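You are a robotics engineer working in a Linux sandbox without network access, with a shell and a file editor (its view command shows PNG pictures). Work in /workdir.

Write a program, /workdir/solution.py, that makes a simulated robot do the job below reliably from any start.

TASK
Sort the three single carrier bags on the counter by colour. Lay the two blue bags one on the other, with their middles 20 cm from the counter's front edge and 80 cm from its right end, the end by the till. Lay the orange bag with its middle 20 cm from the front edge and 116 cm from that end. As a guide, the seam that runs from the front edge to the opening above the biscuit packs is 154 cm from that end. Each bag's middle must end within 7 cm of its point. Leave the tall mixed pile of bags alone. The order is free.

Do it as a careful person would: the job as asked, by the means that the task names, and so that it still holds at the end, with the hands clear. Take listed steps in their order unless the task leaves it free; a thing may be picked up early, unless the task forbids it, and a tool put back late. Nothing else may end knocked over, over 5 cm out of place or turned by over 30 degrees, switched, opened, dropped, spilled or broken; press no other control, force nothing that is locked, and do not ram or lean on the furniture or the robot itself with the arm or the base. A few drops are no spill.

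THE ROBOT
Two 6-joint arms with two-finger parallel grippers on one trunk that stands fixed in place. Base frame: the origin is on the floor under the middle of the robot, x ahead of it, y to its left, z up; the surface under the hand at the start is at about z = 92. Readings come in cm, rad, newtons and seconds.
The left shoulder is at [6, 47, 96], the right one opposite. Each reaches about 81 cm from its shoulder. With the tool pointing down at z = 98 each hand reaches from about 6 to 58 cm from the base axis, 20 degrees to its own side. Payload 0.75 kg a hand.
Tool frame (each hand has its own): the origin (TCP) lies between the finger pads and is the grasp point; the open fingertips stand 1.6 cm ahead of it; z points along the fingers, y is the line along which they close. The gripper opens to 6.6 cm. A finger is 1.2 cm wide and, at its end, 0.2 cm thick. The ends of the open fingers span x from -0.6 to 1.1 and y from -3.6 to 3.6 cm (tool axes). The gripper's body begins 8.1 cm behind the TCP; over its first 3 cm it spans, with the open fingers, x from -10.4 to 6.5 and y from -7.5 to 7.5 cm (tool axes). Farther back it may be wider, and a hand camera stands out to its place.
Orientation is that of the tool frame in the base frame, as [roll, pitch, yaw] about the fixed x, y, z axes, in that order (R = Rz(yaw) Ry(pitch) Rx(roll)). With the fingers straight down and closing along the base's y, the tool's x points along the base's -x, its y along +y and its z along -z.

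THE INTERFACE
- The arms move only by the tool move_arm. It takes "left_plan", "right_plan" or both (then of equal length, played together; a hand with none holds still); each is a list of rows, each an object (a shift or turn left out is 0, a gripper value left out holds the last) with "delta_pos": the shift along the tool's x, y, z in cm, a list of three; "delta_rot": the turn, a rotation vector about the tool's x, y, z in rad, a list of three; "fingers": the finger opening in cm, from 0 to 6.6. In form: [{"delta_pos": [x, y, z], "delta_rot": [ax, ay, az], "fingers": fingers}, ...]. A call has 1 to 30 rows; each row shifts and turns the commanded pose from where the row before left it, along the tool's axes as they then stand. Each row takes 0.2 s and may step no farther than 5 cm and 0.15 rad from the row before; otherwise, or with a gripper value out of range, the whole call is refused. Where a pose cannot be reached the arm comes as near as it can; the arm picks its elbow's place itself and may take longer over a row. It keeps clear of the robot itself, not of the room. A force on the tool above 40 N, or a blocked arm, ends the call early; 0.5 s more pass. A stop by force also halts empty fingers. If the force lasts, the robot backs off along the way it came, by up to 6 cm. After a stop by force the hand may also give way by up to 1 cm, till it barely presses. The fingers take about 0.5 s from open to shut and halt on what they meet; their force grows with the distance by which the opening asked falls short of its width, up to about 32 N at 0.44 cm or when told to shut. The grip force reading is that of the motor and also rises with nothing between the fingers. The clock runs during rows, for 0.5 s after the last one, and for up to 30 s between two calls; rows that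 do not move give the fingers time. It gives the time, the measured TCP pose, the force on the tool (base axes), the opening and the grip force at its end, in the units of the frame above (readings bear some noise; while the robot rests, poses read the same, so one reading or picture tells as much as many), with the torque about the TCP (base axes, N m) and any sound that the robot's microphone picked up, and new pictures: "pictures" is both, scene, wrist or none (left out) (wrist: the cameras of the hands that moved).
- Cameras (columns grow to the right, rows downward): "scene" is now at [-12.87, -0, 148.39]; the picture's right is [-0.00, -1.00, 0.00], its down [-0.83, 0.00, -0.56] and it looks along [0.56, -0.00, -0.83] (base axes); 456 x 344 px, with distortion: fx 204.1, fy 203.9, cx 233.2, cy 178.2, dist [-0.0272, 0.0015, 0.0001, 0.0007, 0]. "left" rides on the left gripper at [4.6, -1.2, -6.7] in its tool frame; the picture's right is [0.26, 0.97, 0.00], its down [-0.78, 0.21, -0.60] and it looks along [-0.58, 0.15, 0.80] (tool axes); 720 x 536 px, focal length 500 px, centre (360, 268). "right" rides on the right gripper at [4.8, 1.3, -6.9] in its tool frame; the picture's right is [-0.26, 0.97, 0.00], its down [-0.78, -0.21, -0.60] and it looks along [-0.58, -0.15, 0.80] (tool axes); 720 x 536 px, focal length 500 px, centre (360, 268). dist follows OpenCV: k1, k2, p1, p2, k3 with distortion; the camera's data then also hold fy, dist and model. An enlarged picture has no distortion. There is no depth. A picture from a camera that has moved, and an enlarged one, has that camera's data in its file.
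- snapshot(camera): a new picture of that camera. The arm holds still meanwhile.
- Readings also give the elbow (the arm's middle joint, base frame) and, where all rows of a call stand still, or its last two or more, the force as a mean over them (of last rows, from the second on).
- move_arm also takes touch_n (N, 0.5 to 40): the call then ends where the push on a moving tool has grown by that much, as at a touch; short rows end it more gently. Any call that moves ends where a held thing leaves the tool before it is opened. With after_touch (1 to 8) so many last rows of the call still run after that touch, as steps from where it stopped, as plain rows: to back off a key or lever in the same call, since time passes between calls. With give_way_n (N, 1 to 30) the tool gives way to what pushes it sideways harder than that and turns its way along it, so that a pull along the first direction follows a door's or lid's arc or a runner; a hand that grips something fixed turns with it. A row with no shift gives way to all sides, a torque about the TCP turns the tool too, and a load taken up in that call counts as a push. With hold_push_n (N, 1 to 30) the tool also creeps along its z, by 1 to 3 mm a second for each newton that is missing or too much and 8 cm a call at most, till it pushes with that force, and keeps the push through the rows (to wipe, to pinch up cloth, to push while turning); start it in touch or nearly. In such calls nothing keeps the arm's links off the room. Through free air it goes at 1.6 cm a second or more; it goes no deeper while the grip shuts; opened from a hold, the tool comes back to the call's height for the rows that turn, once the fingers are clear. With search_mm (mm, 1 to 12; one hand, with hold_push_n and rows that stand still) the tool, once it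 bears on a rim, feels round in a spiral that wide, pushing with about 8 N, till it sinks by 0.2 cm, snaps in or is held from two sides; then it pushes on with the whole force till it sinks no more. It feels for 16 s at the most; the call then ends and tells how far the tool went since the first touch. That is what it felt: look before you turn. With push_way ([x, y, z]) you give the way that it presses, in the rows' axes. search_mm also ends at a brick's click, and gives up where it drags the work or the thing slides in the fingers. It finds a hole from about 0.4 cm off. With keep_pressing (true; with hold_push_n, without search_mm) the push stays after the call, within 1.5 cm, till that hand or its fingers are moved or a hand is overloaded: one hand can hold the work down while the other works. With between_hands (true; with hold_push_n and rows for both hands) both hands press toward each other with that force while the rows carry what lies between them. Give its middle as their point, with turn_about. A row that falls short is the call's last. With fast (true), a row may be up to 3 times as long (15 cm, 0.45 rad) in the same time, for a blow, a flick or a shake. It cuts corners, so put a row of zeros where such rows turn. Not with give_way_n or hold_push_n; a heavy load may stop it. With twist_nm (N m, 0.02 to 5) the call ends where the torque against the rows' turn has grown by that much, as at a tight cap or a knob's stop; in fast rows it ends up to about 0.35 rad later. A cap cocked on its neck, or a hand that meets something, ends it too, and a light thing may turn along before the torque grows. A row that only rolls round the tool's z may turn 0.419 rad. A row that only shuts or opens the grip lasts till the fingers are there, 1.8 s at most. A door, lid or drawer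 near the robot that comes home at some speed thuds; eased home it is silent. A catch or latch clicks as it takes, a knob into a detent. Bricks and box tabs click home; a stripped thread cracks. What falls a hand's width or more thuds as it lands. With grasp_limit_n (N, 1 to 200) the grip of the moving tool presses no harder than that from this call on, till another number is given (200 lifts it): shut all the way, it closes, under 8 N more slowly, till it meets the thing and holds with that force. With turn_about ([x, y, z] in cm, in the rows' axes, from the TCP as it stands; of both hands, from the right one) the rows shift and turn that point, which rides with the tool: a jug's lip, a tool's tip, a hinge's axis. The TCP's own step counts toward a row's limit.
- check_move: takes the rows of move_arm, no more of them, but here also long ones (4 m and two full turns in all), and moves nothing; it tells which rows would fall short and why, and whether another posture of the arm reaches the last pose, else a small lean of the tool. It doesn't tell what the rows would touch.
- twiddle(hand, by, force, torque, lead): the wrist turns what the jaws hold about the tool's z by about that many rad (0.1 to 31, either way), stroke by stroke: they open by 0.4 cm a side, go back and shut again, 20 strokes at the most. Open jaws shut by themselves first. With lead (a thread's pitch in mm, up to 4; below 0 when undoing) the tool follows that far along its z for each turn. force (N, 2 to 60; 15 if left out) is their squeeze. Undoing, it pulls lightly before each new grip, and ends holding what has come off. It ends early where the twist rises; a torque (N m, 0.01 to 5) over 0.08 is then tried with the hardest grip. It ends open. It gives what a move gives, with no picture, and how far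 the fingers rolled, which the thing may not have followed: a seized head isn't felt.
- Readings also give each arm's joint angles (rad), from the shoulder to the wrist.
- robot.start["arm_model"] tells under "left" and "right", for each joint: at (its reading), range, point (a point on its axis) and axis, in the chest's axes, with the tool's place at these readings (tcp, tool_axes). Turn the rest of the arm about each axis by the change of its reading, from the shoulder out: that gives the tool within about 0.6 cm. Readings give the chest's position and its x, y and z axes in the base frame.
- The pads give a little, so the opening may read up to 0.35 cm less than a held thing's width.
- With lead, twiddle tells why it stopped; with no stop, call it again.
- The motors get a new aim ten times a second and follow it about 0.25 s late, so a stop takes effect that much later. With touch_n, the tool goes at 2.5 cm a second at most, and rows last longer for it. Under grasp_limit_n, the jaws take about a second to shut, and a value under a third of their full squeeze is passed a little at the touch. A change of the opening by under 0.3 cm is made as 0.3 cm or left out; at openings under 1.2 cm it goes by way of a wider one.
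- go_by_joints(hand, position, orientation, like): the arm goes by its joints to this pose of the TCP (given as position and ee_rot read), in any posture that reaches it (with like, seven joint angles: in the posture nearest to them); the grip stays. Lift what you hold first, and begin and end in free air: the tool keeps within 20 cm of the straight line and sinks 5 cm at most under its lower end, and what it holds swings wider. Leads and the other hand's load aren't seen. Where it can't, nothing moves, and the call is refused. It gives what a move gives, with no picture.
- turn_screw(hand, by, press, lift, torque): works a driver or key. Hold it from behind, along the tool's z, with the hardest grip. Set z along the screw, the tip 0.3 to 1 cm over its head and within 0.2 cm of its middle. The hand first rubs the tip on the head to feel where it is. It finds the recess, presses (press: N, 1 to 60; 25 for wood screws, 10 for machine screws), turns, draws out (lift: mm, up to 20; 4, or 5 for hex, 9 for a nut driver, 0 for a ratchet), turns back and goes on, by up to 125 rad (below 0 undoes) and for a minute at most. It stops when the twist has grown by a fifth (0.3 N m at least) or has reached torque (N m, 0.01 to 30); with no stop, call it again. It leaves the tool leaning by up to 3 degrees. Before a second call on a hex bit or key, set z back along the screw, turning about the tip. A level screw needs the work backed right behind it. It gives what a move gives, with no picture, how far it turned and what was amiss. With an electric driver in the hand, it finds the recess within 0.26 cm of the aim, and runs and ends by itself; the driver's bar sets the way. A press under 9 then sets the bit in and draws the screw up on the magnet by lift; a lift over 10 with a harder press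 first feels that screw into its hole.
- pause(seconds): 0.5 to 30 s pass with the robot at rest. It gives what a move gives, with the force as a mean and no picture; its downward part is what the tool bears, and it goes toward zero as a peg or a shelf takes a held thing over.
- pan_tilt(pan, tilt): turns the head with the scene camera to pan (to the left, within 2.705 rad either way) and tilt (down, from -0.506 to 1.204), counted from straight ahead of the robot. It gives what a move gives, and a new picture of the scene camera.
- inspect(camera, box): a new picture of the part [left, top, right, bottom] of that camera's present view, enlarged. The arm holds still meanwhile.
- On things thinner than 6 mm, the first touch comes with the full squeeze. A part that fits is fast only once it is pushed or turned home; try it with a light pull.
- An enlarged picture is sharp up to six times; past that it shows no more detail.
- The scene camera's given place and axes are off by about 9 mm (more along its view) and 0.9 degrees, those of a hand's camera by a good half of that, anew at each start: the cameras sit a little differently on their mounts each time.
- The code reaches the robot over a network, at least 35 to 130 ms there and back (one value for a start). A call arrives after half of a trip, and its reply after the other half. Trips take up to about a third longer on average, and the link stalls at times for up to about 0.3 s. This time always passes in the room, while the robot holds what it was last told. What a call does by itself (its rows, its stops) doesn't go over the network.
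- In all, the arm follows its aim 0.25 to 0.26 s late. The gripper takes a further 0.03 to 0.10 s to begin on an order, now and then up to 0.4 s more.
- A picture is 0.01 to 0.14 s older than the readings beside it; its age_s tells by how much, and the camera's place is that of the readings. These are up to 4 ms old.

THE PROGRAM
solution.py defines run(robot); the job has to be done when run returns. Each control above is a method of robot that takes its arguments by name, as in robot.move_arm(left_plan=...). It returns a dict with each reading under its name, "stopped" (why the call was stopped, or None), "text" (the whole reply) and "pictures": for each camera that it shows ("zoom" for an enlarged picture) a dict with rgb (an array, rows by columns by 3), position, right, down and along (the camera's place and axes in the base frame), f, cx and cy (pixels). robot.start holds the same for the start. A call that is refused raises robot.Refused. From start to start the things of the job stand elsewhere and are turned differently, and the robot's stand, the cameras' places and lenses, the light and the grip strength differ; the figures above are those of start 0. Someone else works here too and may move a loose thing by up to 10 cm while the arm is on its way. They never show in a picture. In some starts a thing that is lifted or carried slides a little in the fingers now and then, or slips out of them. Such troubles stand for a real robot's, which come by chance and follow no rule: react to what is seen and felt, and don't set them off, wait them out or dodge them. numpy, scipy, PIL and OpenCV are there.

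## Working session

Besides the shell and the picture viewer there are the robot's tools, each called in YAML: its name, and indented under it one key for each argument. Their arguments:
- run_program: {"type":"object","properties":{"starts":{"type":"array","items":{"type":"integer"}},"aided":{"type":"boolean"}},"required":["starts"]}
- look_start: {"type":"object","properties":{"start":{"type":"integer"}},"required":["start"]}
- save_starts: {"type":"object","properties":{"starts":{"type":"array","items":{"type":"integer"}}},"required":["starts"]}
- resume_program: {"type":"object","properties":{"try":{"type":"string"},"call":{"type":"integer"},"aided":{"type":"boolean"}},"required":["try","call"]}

Start 0 reads:
time: 0.0
left_position: [28.55, 5.35, 107.41]
left_ee_rot: [3.131, -0.007, 3.138]
left_contact_force: [-0.6, 0.0, 0.6]
left_ft_torque: [0.06, 0.02, -0.03]
left_opening: 6.6
left_finger_force: 0.0
left_joint angles: [1.073, 0.45, 0.0, 0.887, 0.002, 1.817, 1.072]
left_elbow: [14.79, 30.81, 120.4]
right_position: [37.98, -33.6, 110.34]
right_ee_rot: [-3.137, -0.009, -3.14]
right_contact_force: [0.9, -0.8, 0.6]
right_ft_torque: [-0.06, 0.04, 0.0]
right_opening: 6.6
right_finger_force: 0.0
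right_joint angles: [0.398, -0.026, 0.0, 1.457, 0.0, 1.721, 0.394]
right_elbow: [10.81, -45.0, 126.09]
chest position: [0.01, 0.01, 95.99]
chest axes: [[1.0, -0.0002, 0.0], [0.0002, 1.0, 0.0], [0.0, 0.0, 1.0]]
head pan, tilt: [0.0, 0.976]
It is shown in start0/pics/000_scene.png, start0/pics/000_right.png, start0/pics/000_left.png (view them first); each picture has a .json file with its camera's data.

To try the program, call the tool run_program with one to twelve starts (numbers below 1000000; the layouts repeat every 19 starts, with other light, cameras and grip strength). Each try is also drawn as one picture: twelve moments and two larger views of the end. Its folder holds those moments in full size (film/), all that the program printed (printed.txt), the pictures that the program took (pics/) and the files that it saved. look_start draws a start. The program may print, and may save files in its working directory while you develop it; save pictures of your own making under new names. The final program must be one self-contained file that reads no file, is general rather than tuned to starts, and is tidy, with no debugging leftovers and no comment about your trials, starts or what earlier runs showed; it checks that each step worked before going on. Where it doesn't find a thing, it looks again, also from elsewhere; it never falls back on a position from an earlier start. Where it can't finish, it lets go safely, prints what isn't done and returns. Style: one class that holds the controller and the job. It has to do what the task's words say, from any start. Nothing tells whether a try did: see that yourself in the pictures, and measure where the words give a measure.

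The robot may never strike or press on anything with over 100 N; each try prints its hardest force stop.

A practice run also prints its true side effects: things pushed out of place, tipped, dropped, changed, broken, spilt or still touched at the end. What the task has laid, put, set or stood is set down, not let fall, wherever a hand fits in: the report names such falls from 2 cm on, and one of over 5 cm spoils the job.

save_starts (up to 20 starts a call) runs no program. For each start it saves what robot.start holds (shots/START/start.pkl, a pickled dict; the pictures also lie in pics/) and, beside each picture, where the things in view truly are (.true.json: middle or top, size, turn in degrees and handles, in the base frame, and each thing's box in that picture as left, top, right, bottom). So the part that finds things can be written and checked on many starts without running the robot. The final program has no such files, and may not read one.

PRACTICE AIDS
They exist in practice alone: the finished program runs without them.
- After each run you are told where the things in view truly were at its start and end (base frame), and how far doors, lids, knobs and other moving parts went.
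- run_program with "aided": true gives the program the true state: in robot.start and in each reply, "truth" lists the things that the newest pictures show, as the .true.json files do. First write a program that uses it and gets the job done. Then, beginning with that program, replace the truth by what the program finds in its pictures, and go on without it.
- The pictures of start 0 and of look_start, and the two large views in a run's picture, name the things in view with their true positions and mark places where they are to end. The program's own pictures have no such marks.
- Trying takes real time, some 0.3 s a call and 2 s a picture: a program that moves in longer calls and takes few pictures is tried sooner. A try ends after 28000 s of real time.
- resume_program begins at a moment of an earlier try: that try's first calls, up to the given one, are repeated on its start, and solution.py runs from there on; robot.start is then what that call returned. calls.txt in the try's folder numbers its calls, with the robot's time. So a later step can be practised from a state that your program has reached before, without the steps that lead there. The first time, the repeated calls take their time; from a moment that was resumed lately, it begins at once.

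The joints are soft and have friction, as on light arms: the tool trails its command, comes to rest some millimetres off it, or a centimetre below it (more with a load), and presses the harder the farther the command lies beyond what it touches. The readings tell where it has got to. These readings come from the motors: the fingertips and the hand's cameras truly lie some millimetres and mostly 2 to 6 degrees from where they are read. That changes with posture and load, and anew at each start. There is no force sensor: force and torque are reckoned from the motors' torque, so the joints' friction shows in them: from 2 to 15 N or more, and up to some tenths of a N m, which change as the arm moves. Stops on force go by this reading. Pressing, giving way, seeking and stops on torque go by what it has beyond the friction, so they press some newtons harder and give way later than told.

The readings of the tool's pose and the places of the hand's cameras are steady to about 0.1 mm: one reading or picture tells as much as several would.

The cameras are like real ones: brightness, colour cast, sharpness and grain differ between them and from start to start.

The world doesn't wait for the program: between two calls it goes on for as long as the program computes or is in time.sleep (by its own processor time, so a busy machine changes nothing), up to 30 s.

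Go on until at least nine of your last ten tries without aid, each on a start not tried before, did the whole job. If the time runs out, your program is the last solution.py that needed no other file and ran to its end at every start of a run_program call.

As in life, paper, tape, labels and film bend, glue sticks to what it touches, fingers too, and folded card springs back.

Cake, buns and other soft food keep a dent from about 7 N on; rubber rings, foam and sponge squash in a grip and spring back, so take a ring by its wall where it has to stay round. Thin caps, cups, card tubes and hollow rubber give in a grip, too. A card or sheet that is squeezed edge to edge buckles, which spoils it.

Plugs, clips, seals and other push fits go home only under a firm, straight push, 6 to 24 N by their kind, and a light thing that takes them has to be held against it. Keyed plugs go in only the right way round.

```bash
cd /workdir; ls -laR . | head -50; cat start0/pics/*.json; nproc; python3 -c "import cv2, scipy, numpy; print(cv2.__version__, scipy.__version__, numpy.__version__)"
```

```text
.:
total 16
drwxr-xr-x  4 agent agent 4096 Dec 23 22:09 .
drwxr-xr-x 22 root  root  4096 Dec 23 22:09 ..
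drwxr-xr-x  2 agent agent 4096 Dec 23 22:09 pics
drwxr-xr-x  3 agent agent 4096 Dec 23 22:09 start0

./pics:
total 8
drwxr-xr-x 2 agent agent 4096 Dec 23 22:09 .
drwxr-xr-x 4 agent agent 4096 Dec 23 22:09 ..

./start0:
total 12
drwxr-xr-x 3 agent agent 4096 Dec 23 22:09 .
drwxr-xr-x 4 agent agent 4096 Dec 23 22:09 ..
drwxr-xr-x 2 agent agent 4096 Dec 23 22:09 pics

./start0/pics:
total 1192
drwxr-xr-x 2 agent agent   4096 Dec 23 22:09 .
drwxr-xr-x 3 agent agent   4096 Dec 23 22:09 ..
-rw-r--r-- 1 agent agent    195 Jan  1  1970 000_left.json
-rw-r--r-- 1 agent agent 513852 Jan  1  1970 000_left.png
-rw-r--r-- 1 agent agent    197 Jan  1  1970 000_right.json
-rw-r--r-- 1 agent agent 457834 Jan  1  1970 000_right.png
-rw-r--r-- 1 agent agent    272 Jan  1  1970 000_scene.json
-rw-r--r-- 1 agent agent 222429 Jan  1  1970 000_scene.png
{"position": [23.99, 4.16, 114.15], "right": [-0.2539, 0.9672, 0.0114], "down": [0.7793, 0.1976, 0.5947], "along": [0.5729, 0.1598, -0.8038], "f": 499.5, "cx": 360.0, "cy": 268.0, "age_s": 0.037}{"position": [33.33, -32.29, 117.4], "right": [0.2543, 0.9671, -0.0059], "down": [0.7804, -0.2017, 0.5918], "along": [0.5712, -0.1552, -0.806], "f": 499.5, "cx": 360.0, "cy": 268.0, "age_s": 0.023}{"position": [-12.87, -0.0, 148.39], "right": [-0.0003, -1.0, 0.0], "down": [-0.8283, 0.0002, -0.5603], "along": [0.5603, -0.0002, -0.8283], "f": 204.1, "cx": 233.2, "cy": 178.2, "fy": 203.9, "dist": [-0.0272, 0.0015, 0.0001, 0.0007, 0], "model": "radial", "age_s": 0.032}2
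4.12.0 1.16.1 2.3.5
```

View /workdir/start0/pics/000_scene.png

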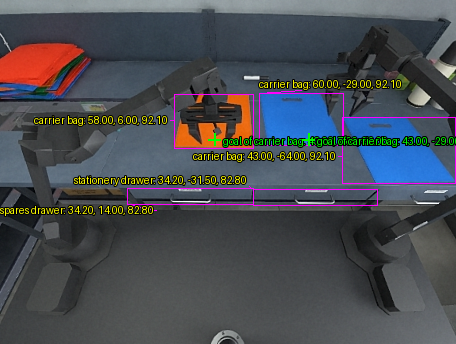

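View /workdir/start0/pics/000_right.png

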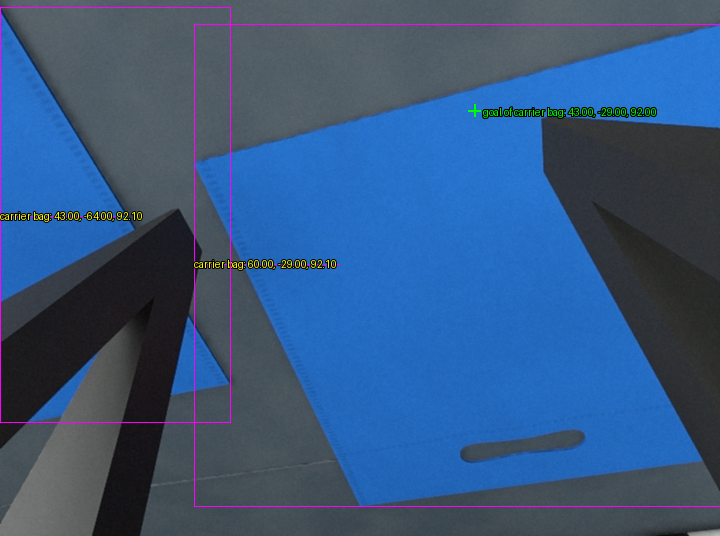

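View /workdir/start0/pics/000_left.png

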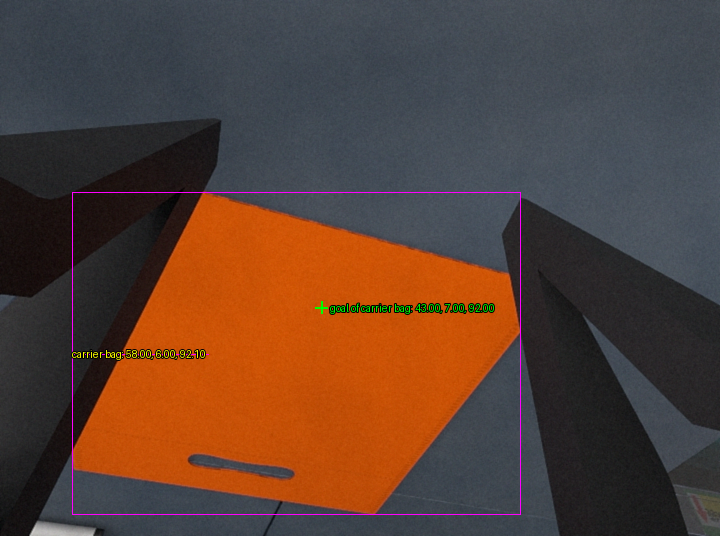

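save_starts:
  starts: [0,1,2,3,4,5,6,7,8,9,10,11,12,13,14,15,16,17,18]

```text
shots/0: start.pkl, pics/000_scene.true.json, pics/000_right.true.json, pics/000_left.true.json
shots/1: start.pkl, pics/000_scene.true.json, pics/000_right.true.json, pics/000_left.true.json
shots/2: start.pkl, pics/000_scene.true.json, pics/000_right.true.json, pics/000_left.true.json
shots/3: start.pkl, pics/000_scene.true.json, pics/000_right.true.json, pics/000_left.true.json
shots/4: start.pkl, pics/000_scene.true.json, pics/000_right.true.json, pics/000_left.true.json
shots/5: start.pkl, pics/000_scene.true.json, pics/000_right.true.json, pics/000_left.true.json
shots/6: start.pkl, pics/000_scene.true.json, pics/000_right.true.json, pics/000_left.true.json
shots/7: start.pkl, pics/000_scene.true.json, pics/000_right.true.json, pics/000_left.true.json
shots/8: start.pkl, pics/000_scene.true.json, pics/000_right.true.json, pics/000_left.true.json
shots/9: start.pkl, pics/000_scene.true.json, pics/000_right.true.json, pics/000_left.true.json
shots/10: start.pkl, pics/000_scene.true.json, pics/000_right.true.json, pics/000_left.true.json
shots/11: start.pkl, pics/000_scene.true.json, pics/000_right.true.json, pics/000_left.true.json
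shots/12: start.pkl, pics/000_scene.true.json, pics/000_right.true.json, pics/000_left.true.json
shots/13: start.pkl, pics/000_scene.true.json, pics/000_right.true.json, pics/000_left.true.json
shots/14: start.pkl, pics/000_scene.true.json, pics/000_right.true.json, pics/000_left.true.json
shots/15: start.pkl, pics/000_scene.true.json, pics/000_right.true.json, pics/000_left.true.json
shots/16: start.pkl, pics/000_scene.true.json, pics/000_right.true.json, pics/000_left.true.json
shots/17: start.pkl, pics/000_scene.true.json, pics/000_right.true.json, pics/000_left.true.json
shots/18: start.pkl, pics/000_scene.true.json, pics/000_right.true.json, pics/000_left.true.json
```

look_start:
  start: 1

```text
time: 0.0
left_position: [30.02, 47.01, 115.06]
left_ee_rot: [-3.141, -0.007, -3.141]
left_contact_force: [0.0, 0.5, -0.4]
left_ft_torque: [0.01, 0.03, -0.01]
left_opening: 6.59
left_finger_force: 0.1
left_joint angles: [-0.002, -0.344, 0.0, 1.62, 0.0, 1.874, -0.002]
left_elbow: [1.5, 47.0, 126.2]
right_position: [30.7, -28.45, 115.36]
right_ee_rot: [-3.136, -0.007, -3.142]
right_contact_force: [-0.2, -0.2, -0.2]
right_ft_torque: [0.05, -0.05, -0.02]
right_opening: 6.59
right_finger_force: 0.1
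right_joint angles: [0.644, -0.117, 0.0, 1.389, 0.0, 1.88, 0.642]
right_elbow: [7.9, -45.59, 126.5]
chest position: [0.0, 0.01, 95.99]
chest axes: [[1.0, 0.0, 0.0], [0.0, 1.0, 0.0], [0.0, 0.0, 1.0]]
head pan, tilt: [-0.141, 0.714]
pictures: runs/002_start1/pics/000_scene.png, runs/002_start1/pics/000_right.png, runs/002_start1/pics/000_left.png
```

```bash
cd /workdir; cat shots/0/pics/000_scene.true.json; echo; python3 -c "
import pickle,json
s=pickle.load(open('shots/0/start.pkl','rb'))
for k,v in s.items():
    if k=='pictures':
        for c,p in v.items(): print(c,{a:(b if a!='rgb' else b.shape) for a,b in p.items()})
    else: print(k,repr(v))
"
python3 -c "
from PIL import Image
W=Image.new('RGB',(456*4,344*5))
for i in range(19):
    W.paste(Image.open(f'shots/{i}/pics/000_scene.png'),((i%4)*456,(i//4)*344))
W.save('m.png')
"
```

```text
{"time_s": 0.0, "things": [{"name": "carrier bag", "centre": [58.0, 6.0, 92.1], "corners": [[73.4, -8.8, 92.1], [73.4, 20.7, 92.1], [39.4, 20.7, 92.1], [39.4, -8.8, 92.1]], "top_z": 92.1, "own_corners": [[39.4, 20.7, 92.1], [39.4, -8.8, 92.1], [73.4, -8.8, 92.1], [73.4, 20.7, 92.1]], "lies_open": 1.0, "box": [174, 94, 253, 148]}, {"name": "packing counter", "top": [64.0, -32.5, 92.0], "size": [151.0, 80.0], "yaw": -90.0}, {"name": "carrier bag", "centre": [60.0, -29.0, 92.1], "corners": [[75.6, -43.5, 92.1], [75.1, -14.0, 92.1], [41.1, -14.6, 92.1], [41.6, -44.1, 92.1]], "top_z": 92.1, "own_corners": [[41.1, -14.6, 92.1], [41.6, -44.1, 92.1], [75.6, -43.5, 92.1], [75.1, -14.0, 92.1]], "lies_open": 1.0, "box": [259, 93, 343, 145]}, {"name": "carrier bag", "centre": [43.0, -64.0, 92.1], "corners": [[58.8, -78.3, 92.1], [58.0, -48.8, 92.1], [24.0, -49.8, 92.1], [24.8, -79.3, 92.1]], "top_z": 92.1, "own_corners": [[24.0, -49.8, 92.1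], [24.8, -79.3, 92.1], [58.8, -78.3, 92.1], [58.0, -48.8, 92.1]], "lies_open": 1.0, "box": [342, 117, 455, 183]}, {"name": "spares drawer", "centre": [34.2, 14.0, 82.8], "handles": [[21.2, 14.0, 82.8]], "moves": "slides", "axis": [-1.0, 0.0, 0.0], "now": 0.0, "shut_open": [0.0, 25.0], "box": [127, 188, 253, 204]}, {"name": "stationery drawer", "centre": [34.2, -31.5, 82.8], "handles": [[21.2, -31.5, 82.8]], "moves": "slides", "axis": [-1.0, 0.0, 0.0], "now": 0.0, "shut_open": [0.0, 25.0], "box": [253, 189, 377, 205]}]}
stopped None
text 'time: 0.0\nleft_position: [28.55, 5.35, 107.41]\nleft_ee_rot: [3.131, -0.007, 3.138]\nleft_contact_force: [-0.6, 0.0, 0.6]\nleft_ft_torque: [0.06, 0.02, -0.03]\nleft_opening: 6.6\nleft_finger_force: 0.0\nleft_joint angles: [1.073, 0.45, 0.0, 0.887, 0.002, 1.817, 1.072]\nleft_elbow: [14.79, 30.81, 120.4]\nright_position: [37.98, -33.6, 110.34]\nright_ee_rot: [-3.137, -0.009, -3.14]\nright_contact_force: [0.9, -0.8, 0.6]\nright_ft_torque: [-0.06, 0.04, 0.0]\nright_opening: 6.6\nright_finger_force: 0.0\nright_joint angles: [0.398, -0.026, 0.0, 1.457, 0.0, 1.721, 0.394]\nright_elbow: [10.81, -45.0, 126.09]\nchest position: [0.01, 0.01, 95.99]\nchest axes: [[1.0, -0.0002, 0.0], [0.0002, 1.0, 0.0], [0.0, 0.0, 1.0]]\nhead pan, tilt: [0.0, 0.976]'
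time 0.0
left_position [28.55, 5.35, 107.41]
left_ee_rot [3.131, -0.007, 3.138]
left_contact_force [-0.6, 0.0, 0.6]
left_ft_torque [0.06, 0.02, -0.03]
left_opening 6.6
left_finger_force 0.0
left_joint angles [1.073, 0.45, 0.0, 0.887, 0.002, 1.817, 1.072]
left_elbow [14.79, 30.81, 120.4]
right_position [37.98, -33.6, 110.34]
right_ee_rot [-3.137, -0.009, -3.14]
right_contact_force [0.9, -0.8, 0.6]
right_ft_torque [-0.06, 0.04, 0.0]
right_opening 6.6
right_finger_force 0.0
right_joint angles [0.398, -0.026, 0.0, 1.457, 0.0, 1.721, 0.394]
right_elbow [10.81, -45.0, 126.09]
chest position [0.01, 0.01, 95.99]
chest axes [[1.0, -0.0002, 0.0], [0.0002, 1.0, 0.0], [0.0, 0.0, 1.0]]
head pan, tilt [0.0, 0.976]
scene {'position': array([-12.87,  -0.  , 148.39]), 'right': array([-3.e-04, -1.e+00,  0.e+00]), 'down': array([-8.283e-01,  2.000e-04, -5.603e-01]), 'along': array([ 5.603e-01, -2.000e-04, -8.283e-01]), 'f': 204.1, 'cx': 233.2, 'cy': 178.2, 'fy': 203.9, 'dist': array([-0.0272,  0.0015,  0.0001,  0.0007,  0.    ]), 'model': 'radial', 'age_s': 0.032, 'rgb': (344, 456, 3)}
right {'position': array([ 33.33, -32.29, 117.4 ]), 'right': array([ 0.2543,  0.9671, -0.0059]), 'down': array([ 0.7804, -0.2017,  0.5918]), 'along': array([ 0.5712, -0.1552, -0.806 ]), 'f': 499.5, 'cx': 360.0, 'cy': 268.0, 'age_s': 0.023, 'rgb': (536, 720, 3)}
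left {'position': array([ 23.99,   4.16, 114.15]), 'right': array([-0.2539,  0.9672,  0.0114]), 'down': array([0.7793, 0.1976, 0.5947]), 'along': array([ 0.5729,  0.1598, -0.8038]), 'f': 499.5, 'cx': 360.0, 'cy': 268.0, 'age_s': 0.037, 'rgb': (536, 720, 3)}
arm_model {'left': {'at': [1.07408, 0.44995, 0.0, 0.88698, 0.00175, 1.81671, 1.07111], 'range': [[-3.05433, 3.05433], [-1.81514, 1.22173], [0.0, 0.0], [0.03491, 3.10669], [-3.05433, 3.05433], [-1.8326, 2.19911], [-3.05433, 3.05433]], 'point': [[6.0, 47.0, -4.81], [6.0, 47.0, 0.0], [6.0, 47.0, 0.0], [14.78, 30.81, 24.42], [24.05, 13.71, 29.05], [28.68, 5.16, 31.37], [28.61, 5.26, 20.9]], 'axis': [[0.0, 0.0, -1.0], [0.8791, 0.4766, 0.0], [0.0, 0.0, 0.0], [0.8791, 0.4766, 0.0], [-0.4637, 0.8552, -0.2316], [0.8793, 0.4763, -0.0016], [0.0073, -0.01, 0.9999]], 'slides': [False, False, False, False, False, False, False], 'tcp': [28.55, 5.36, 11.4], 'tool_axes': [[-1.0, 0.0024, 0.0065], [0.0025, 0.9999, 0.01], [-0.0065, 0.01, -0.9999]]}, 'right': {'at': [0.39741, -0.02618, 0.0, 1.45718, -0.0007, 1.72089, 0.39532], 'range': [[-3.05433, 3.05433], [-1.81514, 1.22173], [0.0, 0.0], [0.03491, 3.10669], [-3.05433, 3.05433], [-1.8326, 2.19911], [-3.05433, 3.05433]], 'point': [[6.0, -47.0, -4.8], [6.0, -47.0, 0.0], [6.0, -47.0, 0.0], [10.76, -45.0, 30.15], [29.03, -37.33, 32.93], [38.16, -33.5, 34.33], [38.06, -33.55, 23.85]], 'axis': [[0.0, 0.0, 1.0], [-0.387, 0.9221, 0.0], [0.0, 0.0, 0.0], [-0.387, 0.9221, 0.0], [0.9131, 0.3833, 0.1394], [-0.3869, 0.9221, -0.0007], [-0.0091, -0.0046, -0.9999]], 'slides': [False, False, False, False, False, False, False], 'tcp': [37.98, -33.59, 14.35], 'tool_axes': [[-1.0, -0.0012, 0.0083], [-0.0013, 1.0, -0.0046], [-0.0083, -0.0046, -1.0]]}}
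```

View /workdir/m.png

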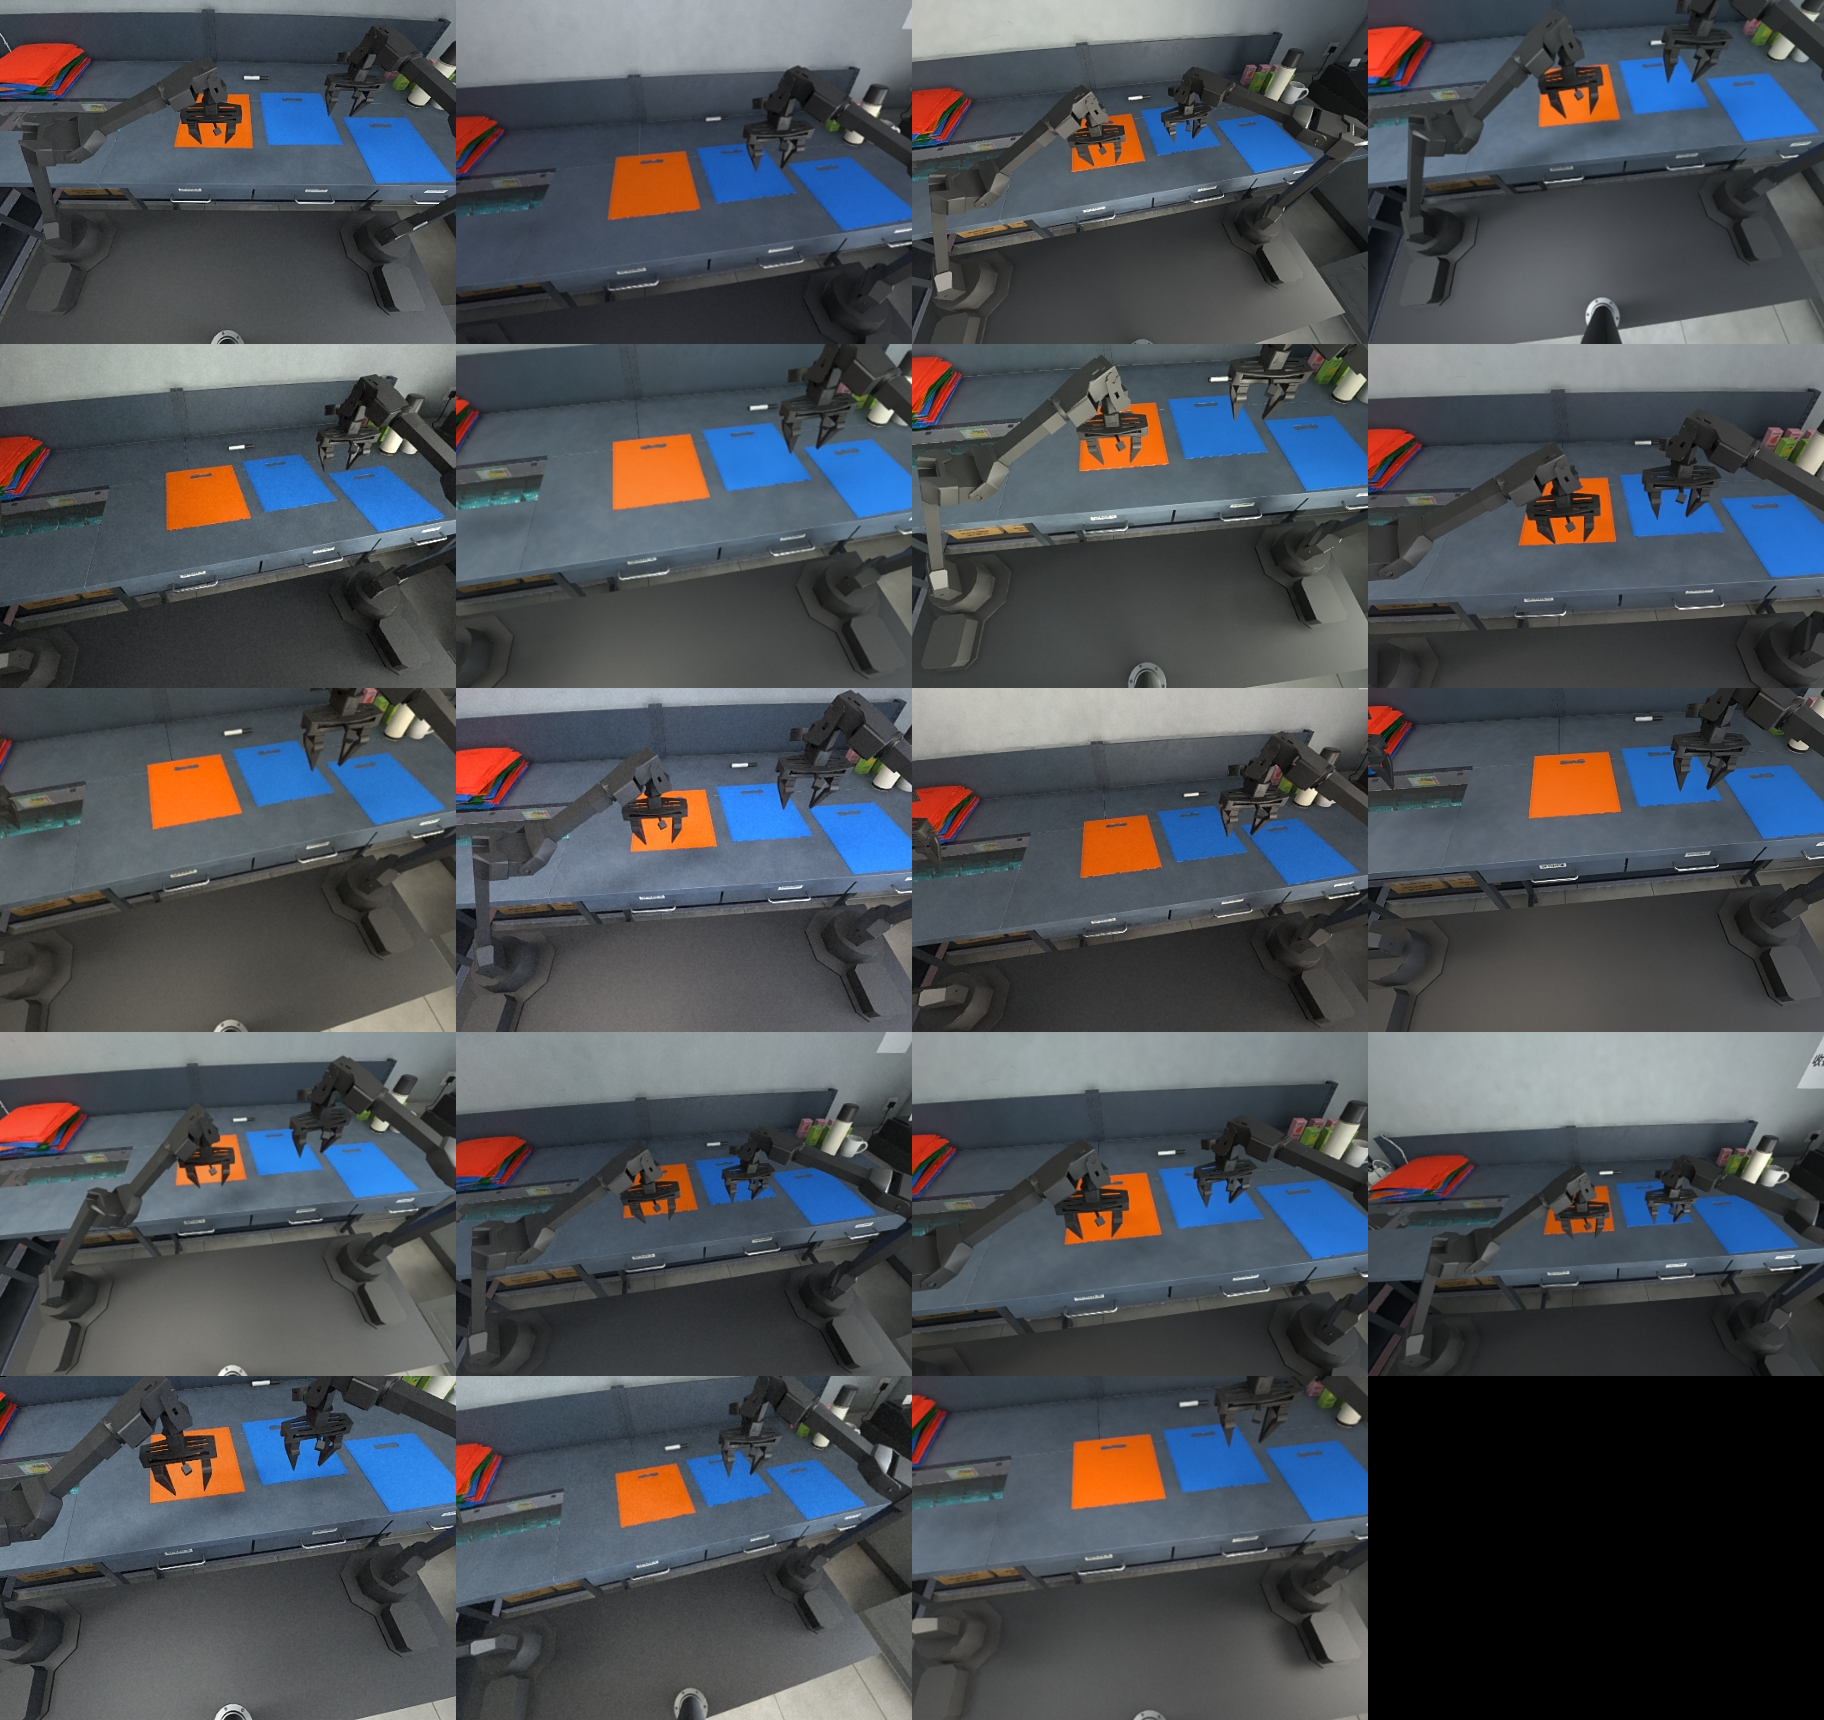

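View /workdir/runs/002_start1/pics/000_scene.png

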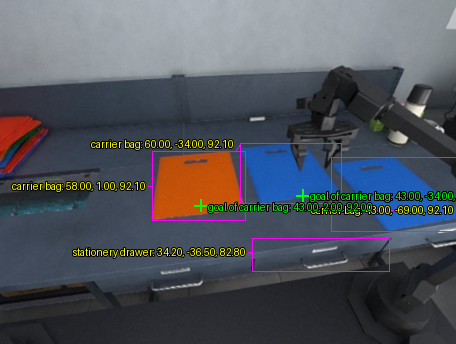

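```bash
cd /workdir; python3 -c "
import pickle,json,numpy as np
for i in range(19):
    s=pickle.load(open(f'shots/{i}/start.pkl','rb'))
    t=json.load(open(f'shots/{i}/pics/000_scene.true.json'))
    p=s['pictures']['scene']
    print(i,'cam',p['position'],p['f'],p['dist'][:2],p.get('model'),s['head pan, tilt'],s['left_position'],s['right_position'], s['pictures']['left']['f'], list(s['pictures']['left'].keys())[7:])
    o=''
    for th in t['things']:
        if th['name']=='carrier bag':
            c=np.array(th['own_corners']); d=c[3]-c[0]
            o+=' bag %s %.1f'%(th['centre'][:2],np.degrees(np.arctan2(d[1],d[0])))
        elif 'counter' in th['name']: o+=' ctr %s %s %s'%(th['top'],th['size'],th['yaw'])
        elif 'drawer' not in th['name']: o+=' '+str(th)
    print('   ',o)
"
```

```text
0 cam [-12.87  -0.   148.39] 204.1 [-0.0272  0.0015] radial [0.0, 0.976] [28.55, 5.35, 107.41] [37.98, -33.6, 110.34] 499.5 ['age_s', 'rgb']
     bag [58.0, 6.0] 0.0 ctr [64.0, -32.5, 92.0] [151.0, 80.0] -90.0 bag [60.0, -29.0] 1.0 bag [43.0, -64.0] 1.7
1 cam [-11.39  -1.33 150.66] 232.4 [-0.0272  0.0015] radial [-0.141, 0.714] [30.02, 47.01, 115.06] [30.7, -28.45, 115.36] 499.5 ['age_s', 'rgb']
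     bag [58.0, 1.0] 0.0 ctr [64.0, -37.5, 92.0] [151.0, 80.0] -90.0 bag [60.0, -34.0] 1.0 bag [43.0, -69.0] 1.7
2 cam [-12.63  -1.82 148.91] 189.7 [-0.0272  0.0015] radial [-0.222, 0.911] [29.0, 2.15, 107.3] [33.01, -25.65, 107.61] 499.5 ['age_s', 'rgb']
     bag [58.0, 1.0] 0.0 ctr [64.0, -37.5, 92.0] [151.0, 80.0] -90.0 bag [60.0, -34.0] 1.0 bag [43.0, -69.0] 1.7
3 cam [-13.59  -0.77 147.7 ] 201.5 [-0.0272  0.0015] radial [-0.108, 1.068] [29.08, 0.96, 107.62] [31.57, -27.5, 113.83] 499.5 ['age_s', 'rgb']
     bag [58.0, 1.0] 0.0 ctr [64.0, -37.5, 92.0] [151.0, 80.0] -90.0 bag [60.0, -34.0] 1.0 bag [43.0, -69.0] 1.7
4 cam [-12.13  -1.84 149.59] 224.0 [-0.0272  0.0015] radial [-0.211, 0.833] [29.97, 46.93, 115.0] [32.74, -40.28, 115.37] 499.5 ['age_s', 'rgb']
     bag [58.0, -4.0] 0.0 ctr [64.0, -42.5, 92.0] [151.0, 80.0] -90.0 bag [60.0, -39.0] 1.0 bag [43.0, -74.0] 1.7
5 cam [-12.57  -1.47 148.9 ] 253.1 [-0.0272  0.0015] radial [-0.178, 0.913] [30.05, 47.06, 114.52] [31.27, -37.18, 114.87] 499.5 ['age_s', 'rgb']
     bag [58.0, -4.0] 0.0 ctr [64.0, -42.5, 92.0] [151.0, 80.0] -90.0 bag [60.0, -39.0] 1.0 bag [43.0, -74.0] 1.7
6 cam [-13.55  -0.81 147.75] 226.5 [-0.0272  0.0015] radial [-0.113, 1.061] [28.84, 2.81, 107.39] [29.88, -29.29, 116.69] 499.5 ['age_s', 'rgb']
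     bag [58.0, 1.0] 0.0 ctr [64.0, -37.5, 92.0] [151.0, 80.0] -90.0 bag [60.0, -34.0] 1.0 bag [43.0, -69.0] 1.7
7 cam [-11.65  -0.53 150.05] 253.5 [-0.0272  0.0015] radial [-0.059, 0.78] [28.64, 4.84, 107.48] [29.43, -19.7, 112.74] 499.5 ['age_s', 'rgb']
     bag [58.0, 6.0] 0.0 ctr [64.0, -32.5, 92.0] [151.0, 80.0] -90.0 bag [60.0, -29.0] 1.0 bag [43.0, -64.0] 1.7
8 cam [-13.42  -1.84 148.05] 231.5 [-0.0272  0.0015] radial [-0.248, 1.019] [39.54, 47.02, 103.63] [25.63, -33.11, 118.28] 499.5 ['age_s', 'rgb']
     bag [58.0, -4.0] 0.0 ctr [64.0, -42.5, 92.0] [151.0, 80.0] -90.0 bag [60.0, -39.0] 1.0 bag [43.0, -74.0] 1.7
9 cam [-12.31  -0.77 148.98] 229.9 [-0.0272  0.0015] radial [-0.091, 0.895] [28.8, 3.63, 107.43] [29.25, -29.97, 116.76] 499.5 ['age_s', 'rgb']
     bag [58.0, 1.0] 0.0 ctr [64.0, -37.5, 92.0] [151.0, 80.0] -90.0 bag [60.0, -34.0] 1.0 bag [43.0, -69.0] 1.7
10 cam [-11.99  -1.4  149.67] 210.6 [-0.0272  0.0015] radial [-0.161, 0.822] [30.04, 46.96, 115.72] [27.91, -31.21, 115.99] 499.5 ['age_s', 'rgb']
     bag [58.0, 1.0] 0.0 ctr [64.0, -37.5, 92.0] [151.0, 80.0] -90.0 bag [60.0, -34.0] 1.0 bag [43.0, -69.0] 1.7
11 cam [-13.04  -0.84 148.26] 242.2 [-0.0272  0.0015] radial [-0.11, 0.993] [39.67, 46.94, 111.99] [31.42, -27.65, 112.47] 499.5 ['age_s', 'rgb']
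     bag [63.0, 1.0] 0.0 ctr [69.0, -37.5, 92.0] [151.0, 80.0] -90.0 bag [65.0, -34.0] 1.0 bag [48.0, -69.0] 1.7
12 cam [-12.59  -1.11 148.8 ] 188.9 [-0.0272  0.0015] radial [-0.136, 0.925] [29.03, 0.76, 107.28] [30.11, -29.02, 115.32] 499.5 ['age_s', 'rgb']
     bag [63.0, 1.0] 0.0 ctr [69.0, -37.5, 92.0] [151.0, 80.0] -90.0 bag [65.0, -34.0] 1.0 bag [48.0, -69.0] 1.7
13 cam [-11.86  -1.5  149.9 ] 202.9 [-0.0272  0.0015] radial [-0.168, 0.796] [28.97, 2.43, 107.3] [32.63, -26.19, 107.66] 499.5 ['age_s', 'rgb']
     bag [63.0, 1.0] 0.0 ctr [69.0, -37.5, 92.0] [151.0, 80.0] -90.0 bag [65.0, -34.0] 1.0 bag [48.0, -69.0] 1.7
14 cam [-11.61  -1.21 150.23] 246.2 [-0.0272  0.0015] radial [-0.133, 0.761] [28.77, 3.72, 107.35] [35.8, -28.09, 107.65] 499.5 ['age_s', 'rgb']
     bag [58.0, 1.0] 0.0 ctr [64.0, -37.5, 92.0] [151.0, 80.0] -90.0 bag [60.0, -34.0] 1.0 bag [43.0, -69.0] 1.7
15 cam [-11.29  -0.65 150.71] 189.4 [-0.0272  0.0015] radial [-0.07, 0.709] [28.92, 2.47, 107.34] [33.88, -24.5, 107.6] 499.5 ['age_s', 'rgb']
     bag [63.0, 6.0] 0.0 ctr [69.0, -32.5, 92.0] [151.0, 80.0] -90.0 bag [65.0, -29.0] 1.0 bag [48.0, -64.0] 1.7
16 cam [-13.53  -1.16 147.82] 236.7 [-0.0272  0.0015] radial [-0.159, 1.052] [28.97, 2.32, 107.33] [31.89, -27.11, 107.61] 499.5 ['age_s', 'rgb']
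     bag [58.0, 1.0] 0.0 ctr [64.0, -37.5, 92.0] [151.0, 80.0] -90.0 bag [60.0, -34.0] 1.0 bag [43.0, -69.0] 1.7
17 cam [-13.45  -1.91 148.03] 192.6 [-0.0272  0.0015] radial [-0.258, 1.023] [30.03, 46.97, 115.02] [30.19, -29.06, 115.34] 499.5 ['age_s', 'rgb']
     bag [58.0, -4.0] 0.0 ctr [64.0, -42.5, 92.0] [151.0, 80.0] -90.0 bag [60.0, -39.0] 1.0 bag [43.0, -74.0] 1.7
18 cam [-13.45  -1.03 147.86] 244.1 [-0.0272  0.0015] radial [-0.141, 1.045] [30.06, 47.06, 115.77] [30.72, -28.35, 116.9] 499.5 ['age_s', 'rgb']
     bag [58.0, 1.0] 0.0 ctr [64.0, -37.5, 92.0] [151.0, 80.0] -90.0 bag [60.0, -34.0] 1.0 bag [43.0, -69.0] 1.7
```

```bash
mkdir -p /workdir/dev; cd /workdir; cat > dev/base.py <<'EOF'
import numpy as np, pickle, cv2
from scipy.spatial.transform import Rotation as Rot

def rot_of(r,h): return Rot.from_euler('xyz', r[h+'_ee_rot']).as_matrix()
def down(yaw=0.0, lean=0.0):
    R0=np.diag([-1.,1,-1])
    return Rot.from_euler('z',yaw).as_matrix()@Rot.from_euler('y',-lean).as_matrix()@R0
class B:
    def __init__(s,robot):
        s.robot=robot; s.r=robot.start
        s.cmd={h:(np.array(s.r[h+'_position'],float),rot_of(s.r,h)) for h in('left','right')}
        s.n=0
    def rows(s,h,p,R=None,step=4.0,n=None,fingers=None):
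        p0,R0=s.cmd[h]; p=np.array(p,float)
        if R is None: R=R0
        rv=Rot.from_matrix(R0.T@R).as_rotvec()
        n=n or max(1,int(np.ceil(max(np.linalg.norm(p-p0)/step,np.linalg.norm(rv)/0.13))))
        out=[];Rc=R0
        for i in range(n):
            d={'delta_pos':list(map(float,Rc.T@(p-p0)/n)),'delta_rot':list(map(float,rv/n))}
            if fingers is not None: d['fingers']=fingers
            out.append(d); Rc=Rc@Rot.from_rotvec(rv/n).as_matrix()
        s.cmd[h]=(p,R)
        return out
    def go(s,h,p,R=None,step=4.0,n=None,fingers=None,**k):
        r=s.robot.move_arm(**{h+'_plan':s.rows(h,p,R,step,n,fingers)},**k)
        s.r=r; s.show(h); return r
    def show(s,h):
        r=s.r
        e=Rot.from_matrix(rot_of(r,h)@s.cmd[h][1].T).as_rotvec()
        print('t%.1f'%r['time'],h,'cmd',s.cmd[h][0].round(2),'pos',r[h+'_position'],'rerr',np.degrees(e).round(1),'F',r[h+'_contact_force'],'open',r[h+'_opening'],r[h+'_finger_force'],'stop',r['stopped'])
        extra=[l for l in r['text'].split('\n') if not l.startswith(('time','left_','right_','chest','head pan'))]
        if extra: print('   ',extra)
    def sync(s,h): s.cmd[h]=(np.array(s.r[h+'_position'],float),s.cmd[h][1])
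    def save(s,r,name):
        pickle.dump(r,open(name+'.pkl','wb'))
    def bags(s,r=None):
        r=r or s.r
        t=r.get('truth')
        if t is None: return []
        if isinstance(t,dict): t=t.get('things',t)
        return [x for x in t if x['name']=='carrier bag']
EOF
cat dev/base.py > solution.py; cat >> solution.py <<'EOF'
def run(robot):
    b=B(robot)
    print(robot.start.get('truth'))
    b.go('left',[20,40,125],down(0))
    b.go('right',[20,-45,125],down(0))
    for i,(pan,tilt) in enumerate([(0,0.8),(-0.5,0.8),(-1.0,0.7),(0.6,0.8)]):
        r=robot.pan_tilt(pan=pan,tilt=tilt); b.save(r,'look%d'%i)
        print(r['text'])
    r=robot.inspect(camera='scene',box=[150,100,300,250]); print(r['text']); b.save(r,'zoom0')
    print({k:(v if k!='rgb' else v.shape) for k,v in r['pictures']['zoom'].items()})
    print(r.keys())
    r=robot.check_move(left_plan=b.rows('left',[45,0,94],down(0),n=1)); print(r)
EOF
```

```text
(no output)
```

run_program:
  starts: [0]
  aided: true

```text
start 0: the program ran to its end; ended at 11 s after 8 calls; force stops 0; side effects: none; picture: runs/003_start0/film.png
truly, at the start (base frame, cm): carrier bag middle [58.0, 6.0, 92.1], its own corners [[39.4, 20.7, 92.1], [39.4, -8.8, 92.1], [73.4, -8.8, 92.1], [73.4, 20.7, 92.1]], 100% lying open; packing counter top [64.0, -32.5, 92.0], turned -90.0 degrees; carrier bag middle [60.0, -29.0, 92.1], its own corners [[41.1, -14.6, 92.1], [41.6, -44.1, 92.1], [75.6, -43.5, 92.1], [75.1, -14.0, 92.1]], 100% lying open; carrier bag middle [43.0, -64.0, 92.1], its own corners [[24.0, -49.8, 92.1], [24.8, -79.3, 92.1], [58.8, -78.3, 92.1], [58.0, -48.8, 92.1]], 100% lying open; spares drawer middle [34.2, 14.0, 82.8], slid to 0.0 (shut 0.0, open 25.0);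 stationery drawer middle [34.2, -31.5, 82.8], slid to 0.0 (shut 0.0, open 25.0)
truly, at the end (base frame, cm): carrier bag middle [58.0, 6.0, 92.1], its own corners [[39.4, 20.7, 92.1], [39.4, -8.8, 92.1], [73.4, -8.8, 92.1], [73.4, 20.7, 92.1]], 100% lying open; packing counter top [64.0, -32.5, 92.0], turned -90.0 degrees; carrier bag middle [60.0, -29.0, 92.1], its own corners [[41.1, -14.6, 92.1], [41.6, -44.1, 92.1], [75.6, -43.5, 92.1], [75.1, -14.0, 92.1]], 100% lying open; carrier bag middle [43.0, -64.0, 92.1], its own corners [[24.0, -49.8, 92.1], [24.8, -79.3, 92.1], [58.8, -78.3, 92.1], [58.0, -48.8, 92.1]], 100% lying open; stationery drawer middle [34.2, -31.5, 82.8], slid to 0.0 (shut 0.0, open 25.0)
truly, parts that move: spares drawer slides from 0 (shut) to 250 (open) mm: 0 at the start, 0 to 0 on the way, 0 at the end; stationery drawer slides from 0 (shut) to 250 (open) mm: 0 at the start, 0 to 0 on the way, 0 at the end
67]
left_elbow: [-0.01, 50.71, 125.8]
right_position: [22.3, -43.63, 123.0]
right_ee_rot: [-3.142, -0.004, -3.14]
right_contact_force: [3.4, 1.4, -1.7]
right_ft_torque: [-0.03, -0.11, -0.08]
right_opening: 6.6
right_finger_force: 0.1
right_joint angles: [0.204, -0.452, 0.0, 1.405, 0.002, 2.192, 0.202]
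right_elbow: [-1.59, -48.61, 125.61]
chest position: [0.01, 0.01, 95.99]
chest axes: [[1.0, 0.0, 0.0], [0.0, 1.0, 0.0], [0.0, 0.0, 1.0]]
head pan, tilt: [0.6, 0.799]
2.29 times; it has an f, cx and cy of its own
{'position': array([-13.31,   5.07, 149.88]), 'right': array([ 0.5653, -0.8249,  0.    ]), 'down': array([-0.5913, -0.4053, -0.6972]), 'along': array([ 0.5751,  0.3941, -0.7169]), 'f': 467.6, 'cx': 247.2, 'cy': 180.8, 'age_s': 0.05, 'rgb': (347, 456, 3)}
dict_keys(['stopped', 'text', '2.29 times; it has an f, cx and cy of its own', 'truth', 'pictures'])
{'stopped': None, 'text': 'left hand would fall short: row 1 (row 1: the arm is stretched; short by 7.8 cm and 0.0 rad; no clear posture reaches the last pose from here; it does with the tool turned by [-0.367, -0.367, 0.0] rad about the base axes)', 'left hand would fall short': 'row 1 (row 1: the arm is stretched; short by 7.8 cm and 0.0 rad; no clear posture reaches the last pose from here; it does with the tool turned by [-0.367, -0.367, 0.0] rad about the base axes)', 'truth': [{'name': 'carrier bag', 'centre': [58.0, 6.0, 92.1], 'corners': [[73.4, -8.8, 92.1], [73.4, 20.7, 92.1], [39.4, 20.7, 92.1], [39.4, -8.8, 92.1]], 'top_z': 92.1, 'own_corners': [[39.4, 20.7, 92.1], [39.4, -8.8, 92.1], [73.4, -8.8, 92.1], [73.4, 20.7, 92.1]], 'lies_open': 1.0}, {'name': 'packing counter', 'top': [64.0, -32.5, 92.0], 'size': [151.0, 80.0], 'yaw': -90.0}, {'name': 'carrier bag', 'centre': [60.0, -29.0, 92.1], 'corners': [[75.6, -43.5, 92.1], [75.1, -14.0, 92.1], [41.1, -14.6, 92.1], [41.6, -44.1, 92.1]], 'top_z': 92.1, 'own_corners': [[41.1, -14.6, 92.1], [41.6, -44.1, 92.1], [75.6, -43.5, 92.1], [75.1, -14.0, 92.1]], 'lies_open': 1.0}, {'name': 'carrier bag', 'centre': [43.0, -64.0, 92.1], 'corners': [[58.8, -78.3, 92.1],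 [58.0, -48.8, 92.1], [24.0, -49.8, 92.1], [24.8, -79.3, 92.1]], 'top_z': 92.1, 'own_corners': [[24.0, -49.8, 92.1], [24.8, -79.3, 92.1], [58.8, -78.3, 92.1], [58.0, -48.8, 92.1]], 'lies_open': 1.0}, {'name': 'stationery drawer', 'centre': [34.2, -31.5, 82.8], 'handles': [[21.2, -31.5, 82.8]], 'moves': 'slides', 'axis': [-1.0, 0.0, 0.0], 'now': 0.0, 'shut_open': [0.0, 25.0]}], 'pictures': {}}
```

```bash
cd /workdir; ls -R runs/003_start0 | head -60; cat runs/003_start0/calls.txt | cut -c1-200; grep -A3 "^t[0-9]" runs/003_start0/printed.txt | head; python3 -c "
from PIL import Image
import glob
f=sorted(glob.glob('runs/003_start0/pics/*scene.png'))[-4:]
W=Image.new('RGB',(456*4,344*4))
for i,x in enumerate(f):
    W.paste(Image.open(x).resize((912,688),Image.BICUBIC),((i%2)*912,(i//2)*688))
W.save('m.png')
"
```

```text
runs/003_start0:
calls.txt
film
film.png
look0.pkl
look1.pkl
look2.pkl
look3.pkl
pics
printed.txt
solution.py
zoom0.pkl

runs/003_start0/film:
00_0s.png
01_0s.png
02_6s.png
03_6s.png
04_7s.png
05_7s.png
06_9s.png
07_9s.png
08_11s.png
09_11s.png
10_11s.png
11_11s.png

runs/003_start0/pics:
000_left.json
000_left.png
000_right.json
000_right.png
000_scene.json
000_scene.png
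003_scene.json
003_scene.png
004_scene.json
004_scene.png
005_scene.json
005_scene.png
006_scene.json
006_scene.png
007_zoom.json
007_zoom.png
1 2.6 s move_arm
2 4.6 s move_arm
3 5.8 s pan_tilt
4 7.2 s pan_tilt
5 8.7 s pan_tilt
6 10.8 s pan_tilt
7 10.9 s inspect
8 11.0 s check_move
t2.6 left cmd [ 20.  40. 125.] pos [20.7, 37.63, 123.18] rerr [-0.4  0.3  0.3] F [0.5, -2.9, -6.5] open 6.6 0.0 stop None
    ['left hand out of reach, approached as far as the arm can: row 10 (row 10: joint 5 at its end (1 is at the shoulder); short by 2.9 cm and 0.0 rad)', "left joints allow a turn about the tool's z of: [3.491, -2.443]"]
t4.6 right cmd [ 20. -45. 125.] pos [22.39, -43.55, 122.86] rerr [-0.1  0.5 -0. ] F [0.9, 2.0, -7.5] open 6.6 0.1 stop None
    ['right hand out of reach, approached as far as the arm can: row 7 (row 7: joint 5 at its end (1 is at the shoulder); short by 3.3 cm and 0.0 rad)', "right joints allow a turn about the tool's z of: [2.793, -3.142]"]
time: 5.8
left_position: [20.64, 37.71, 123.27]
```

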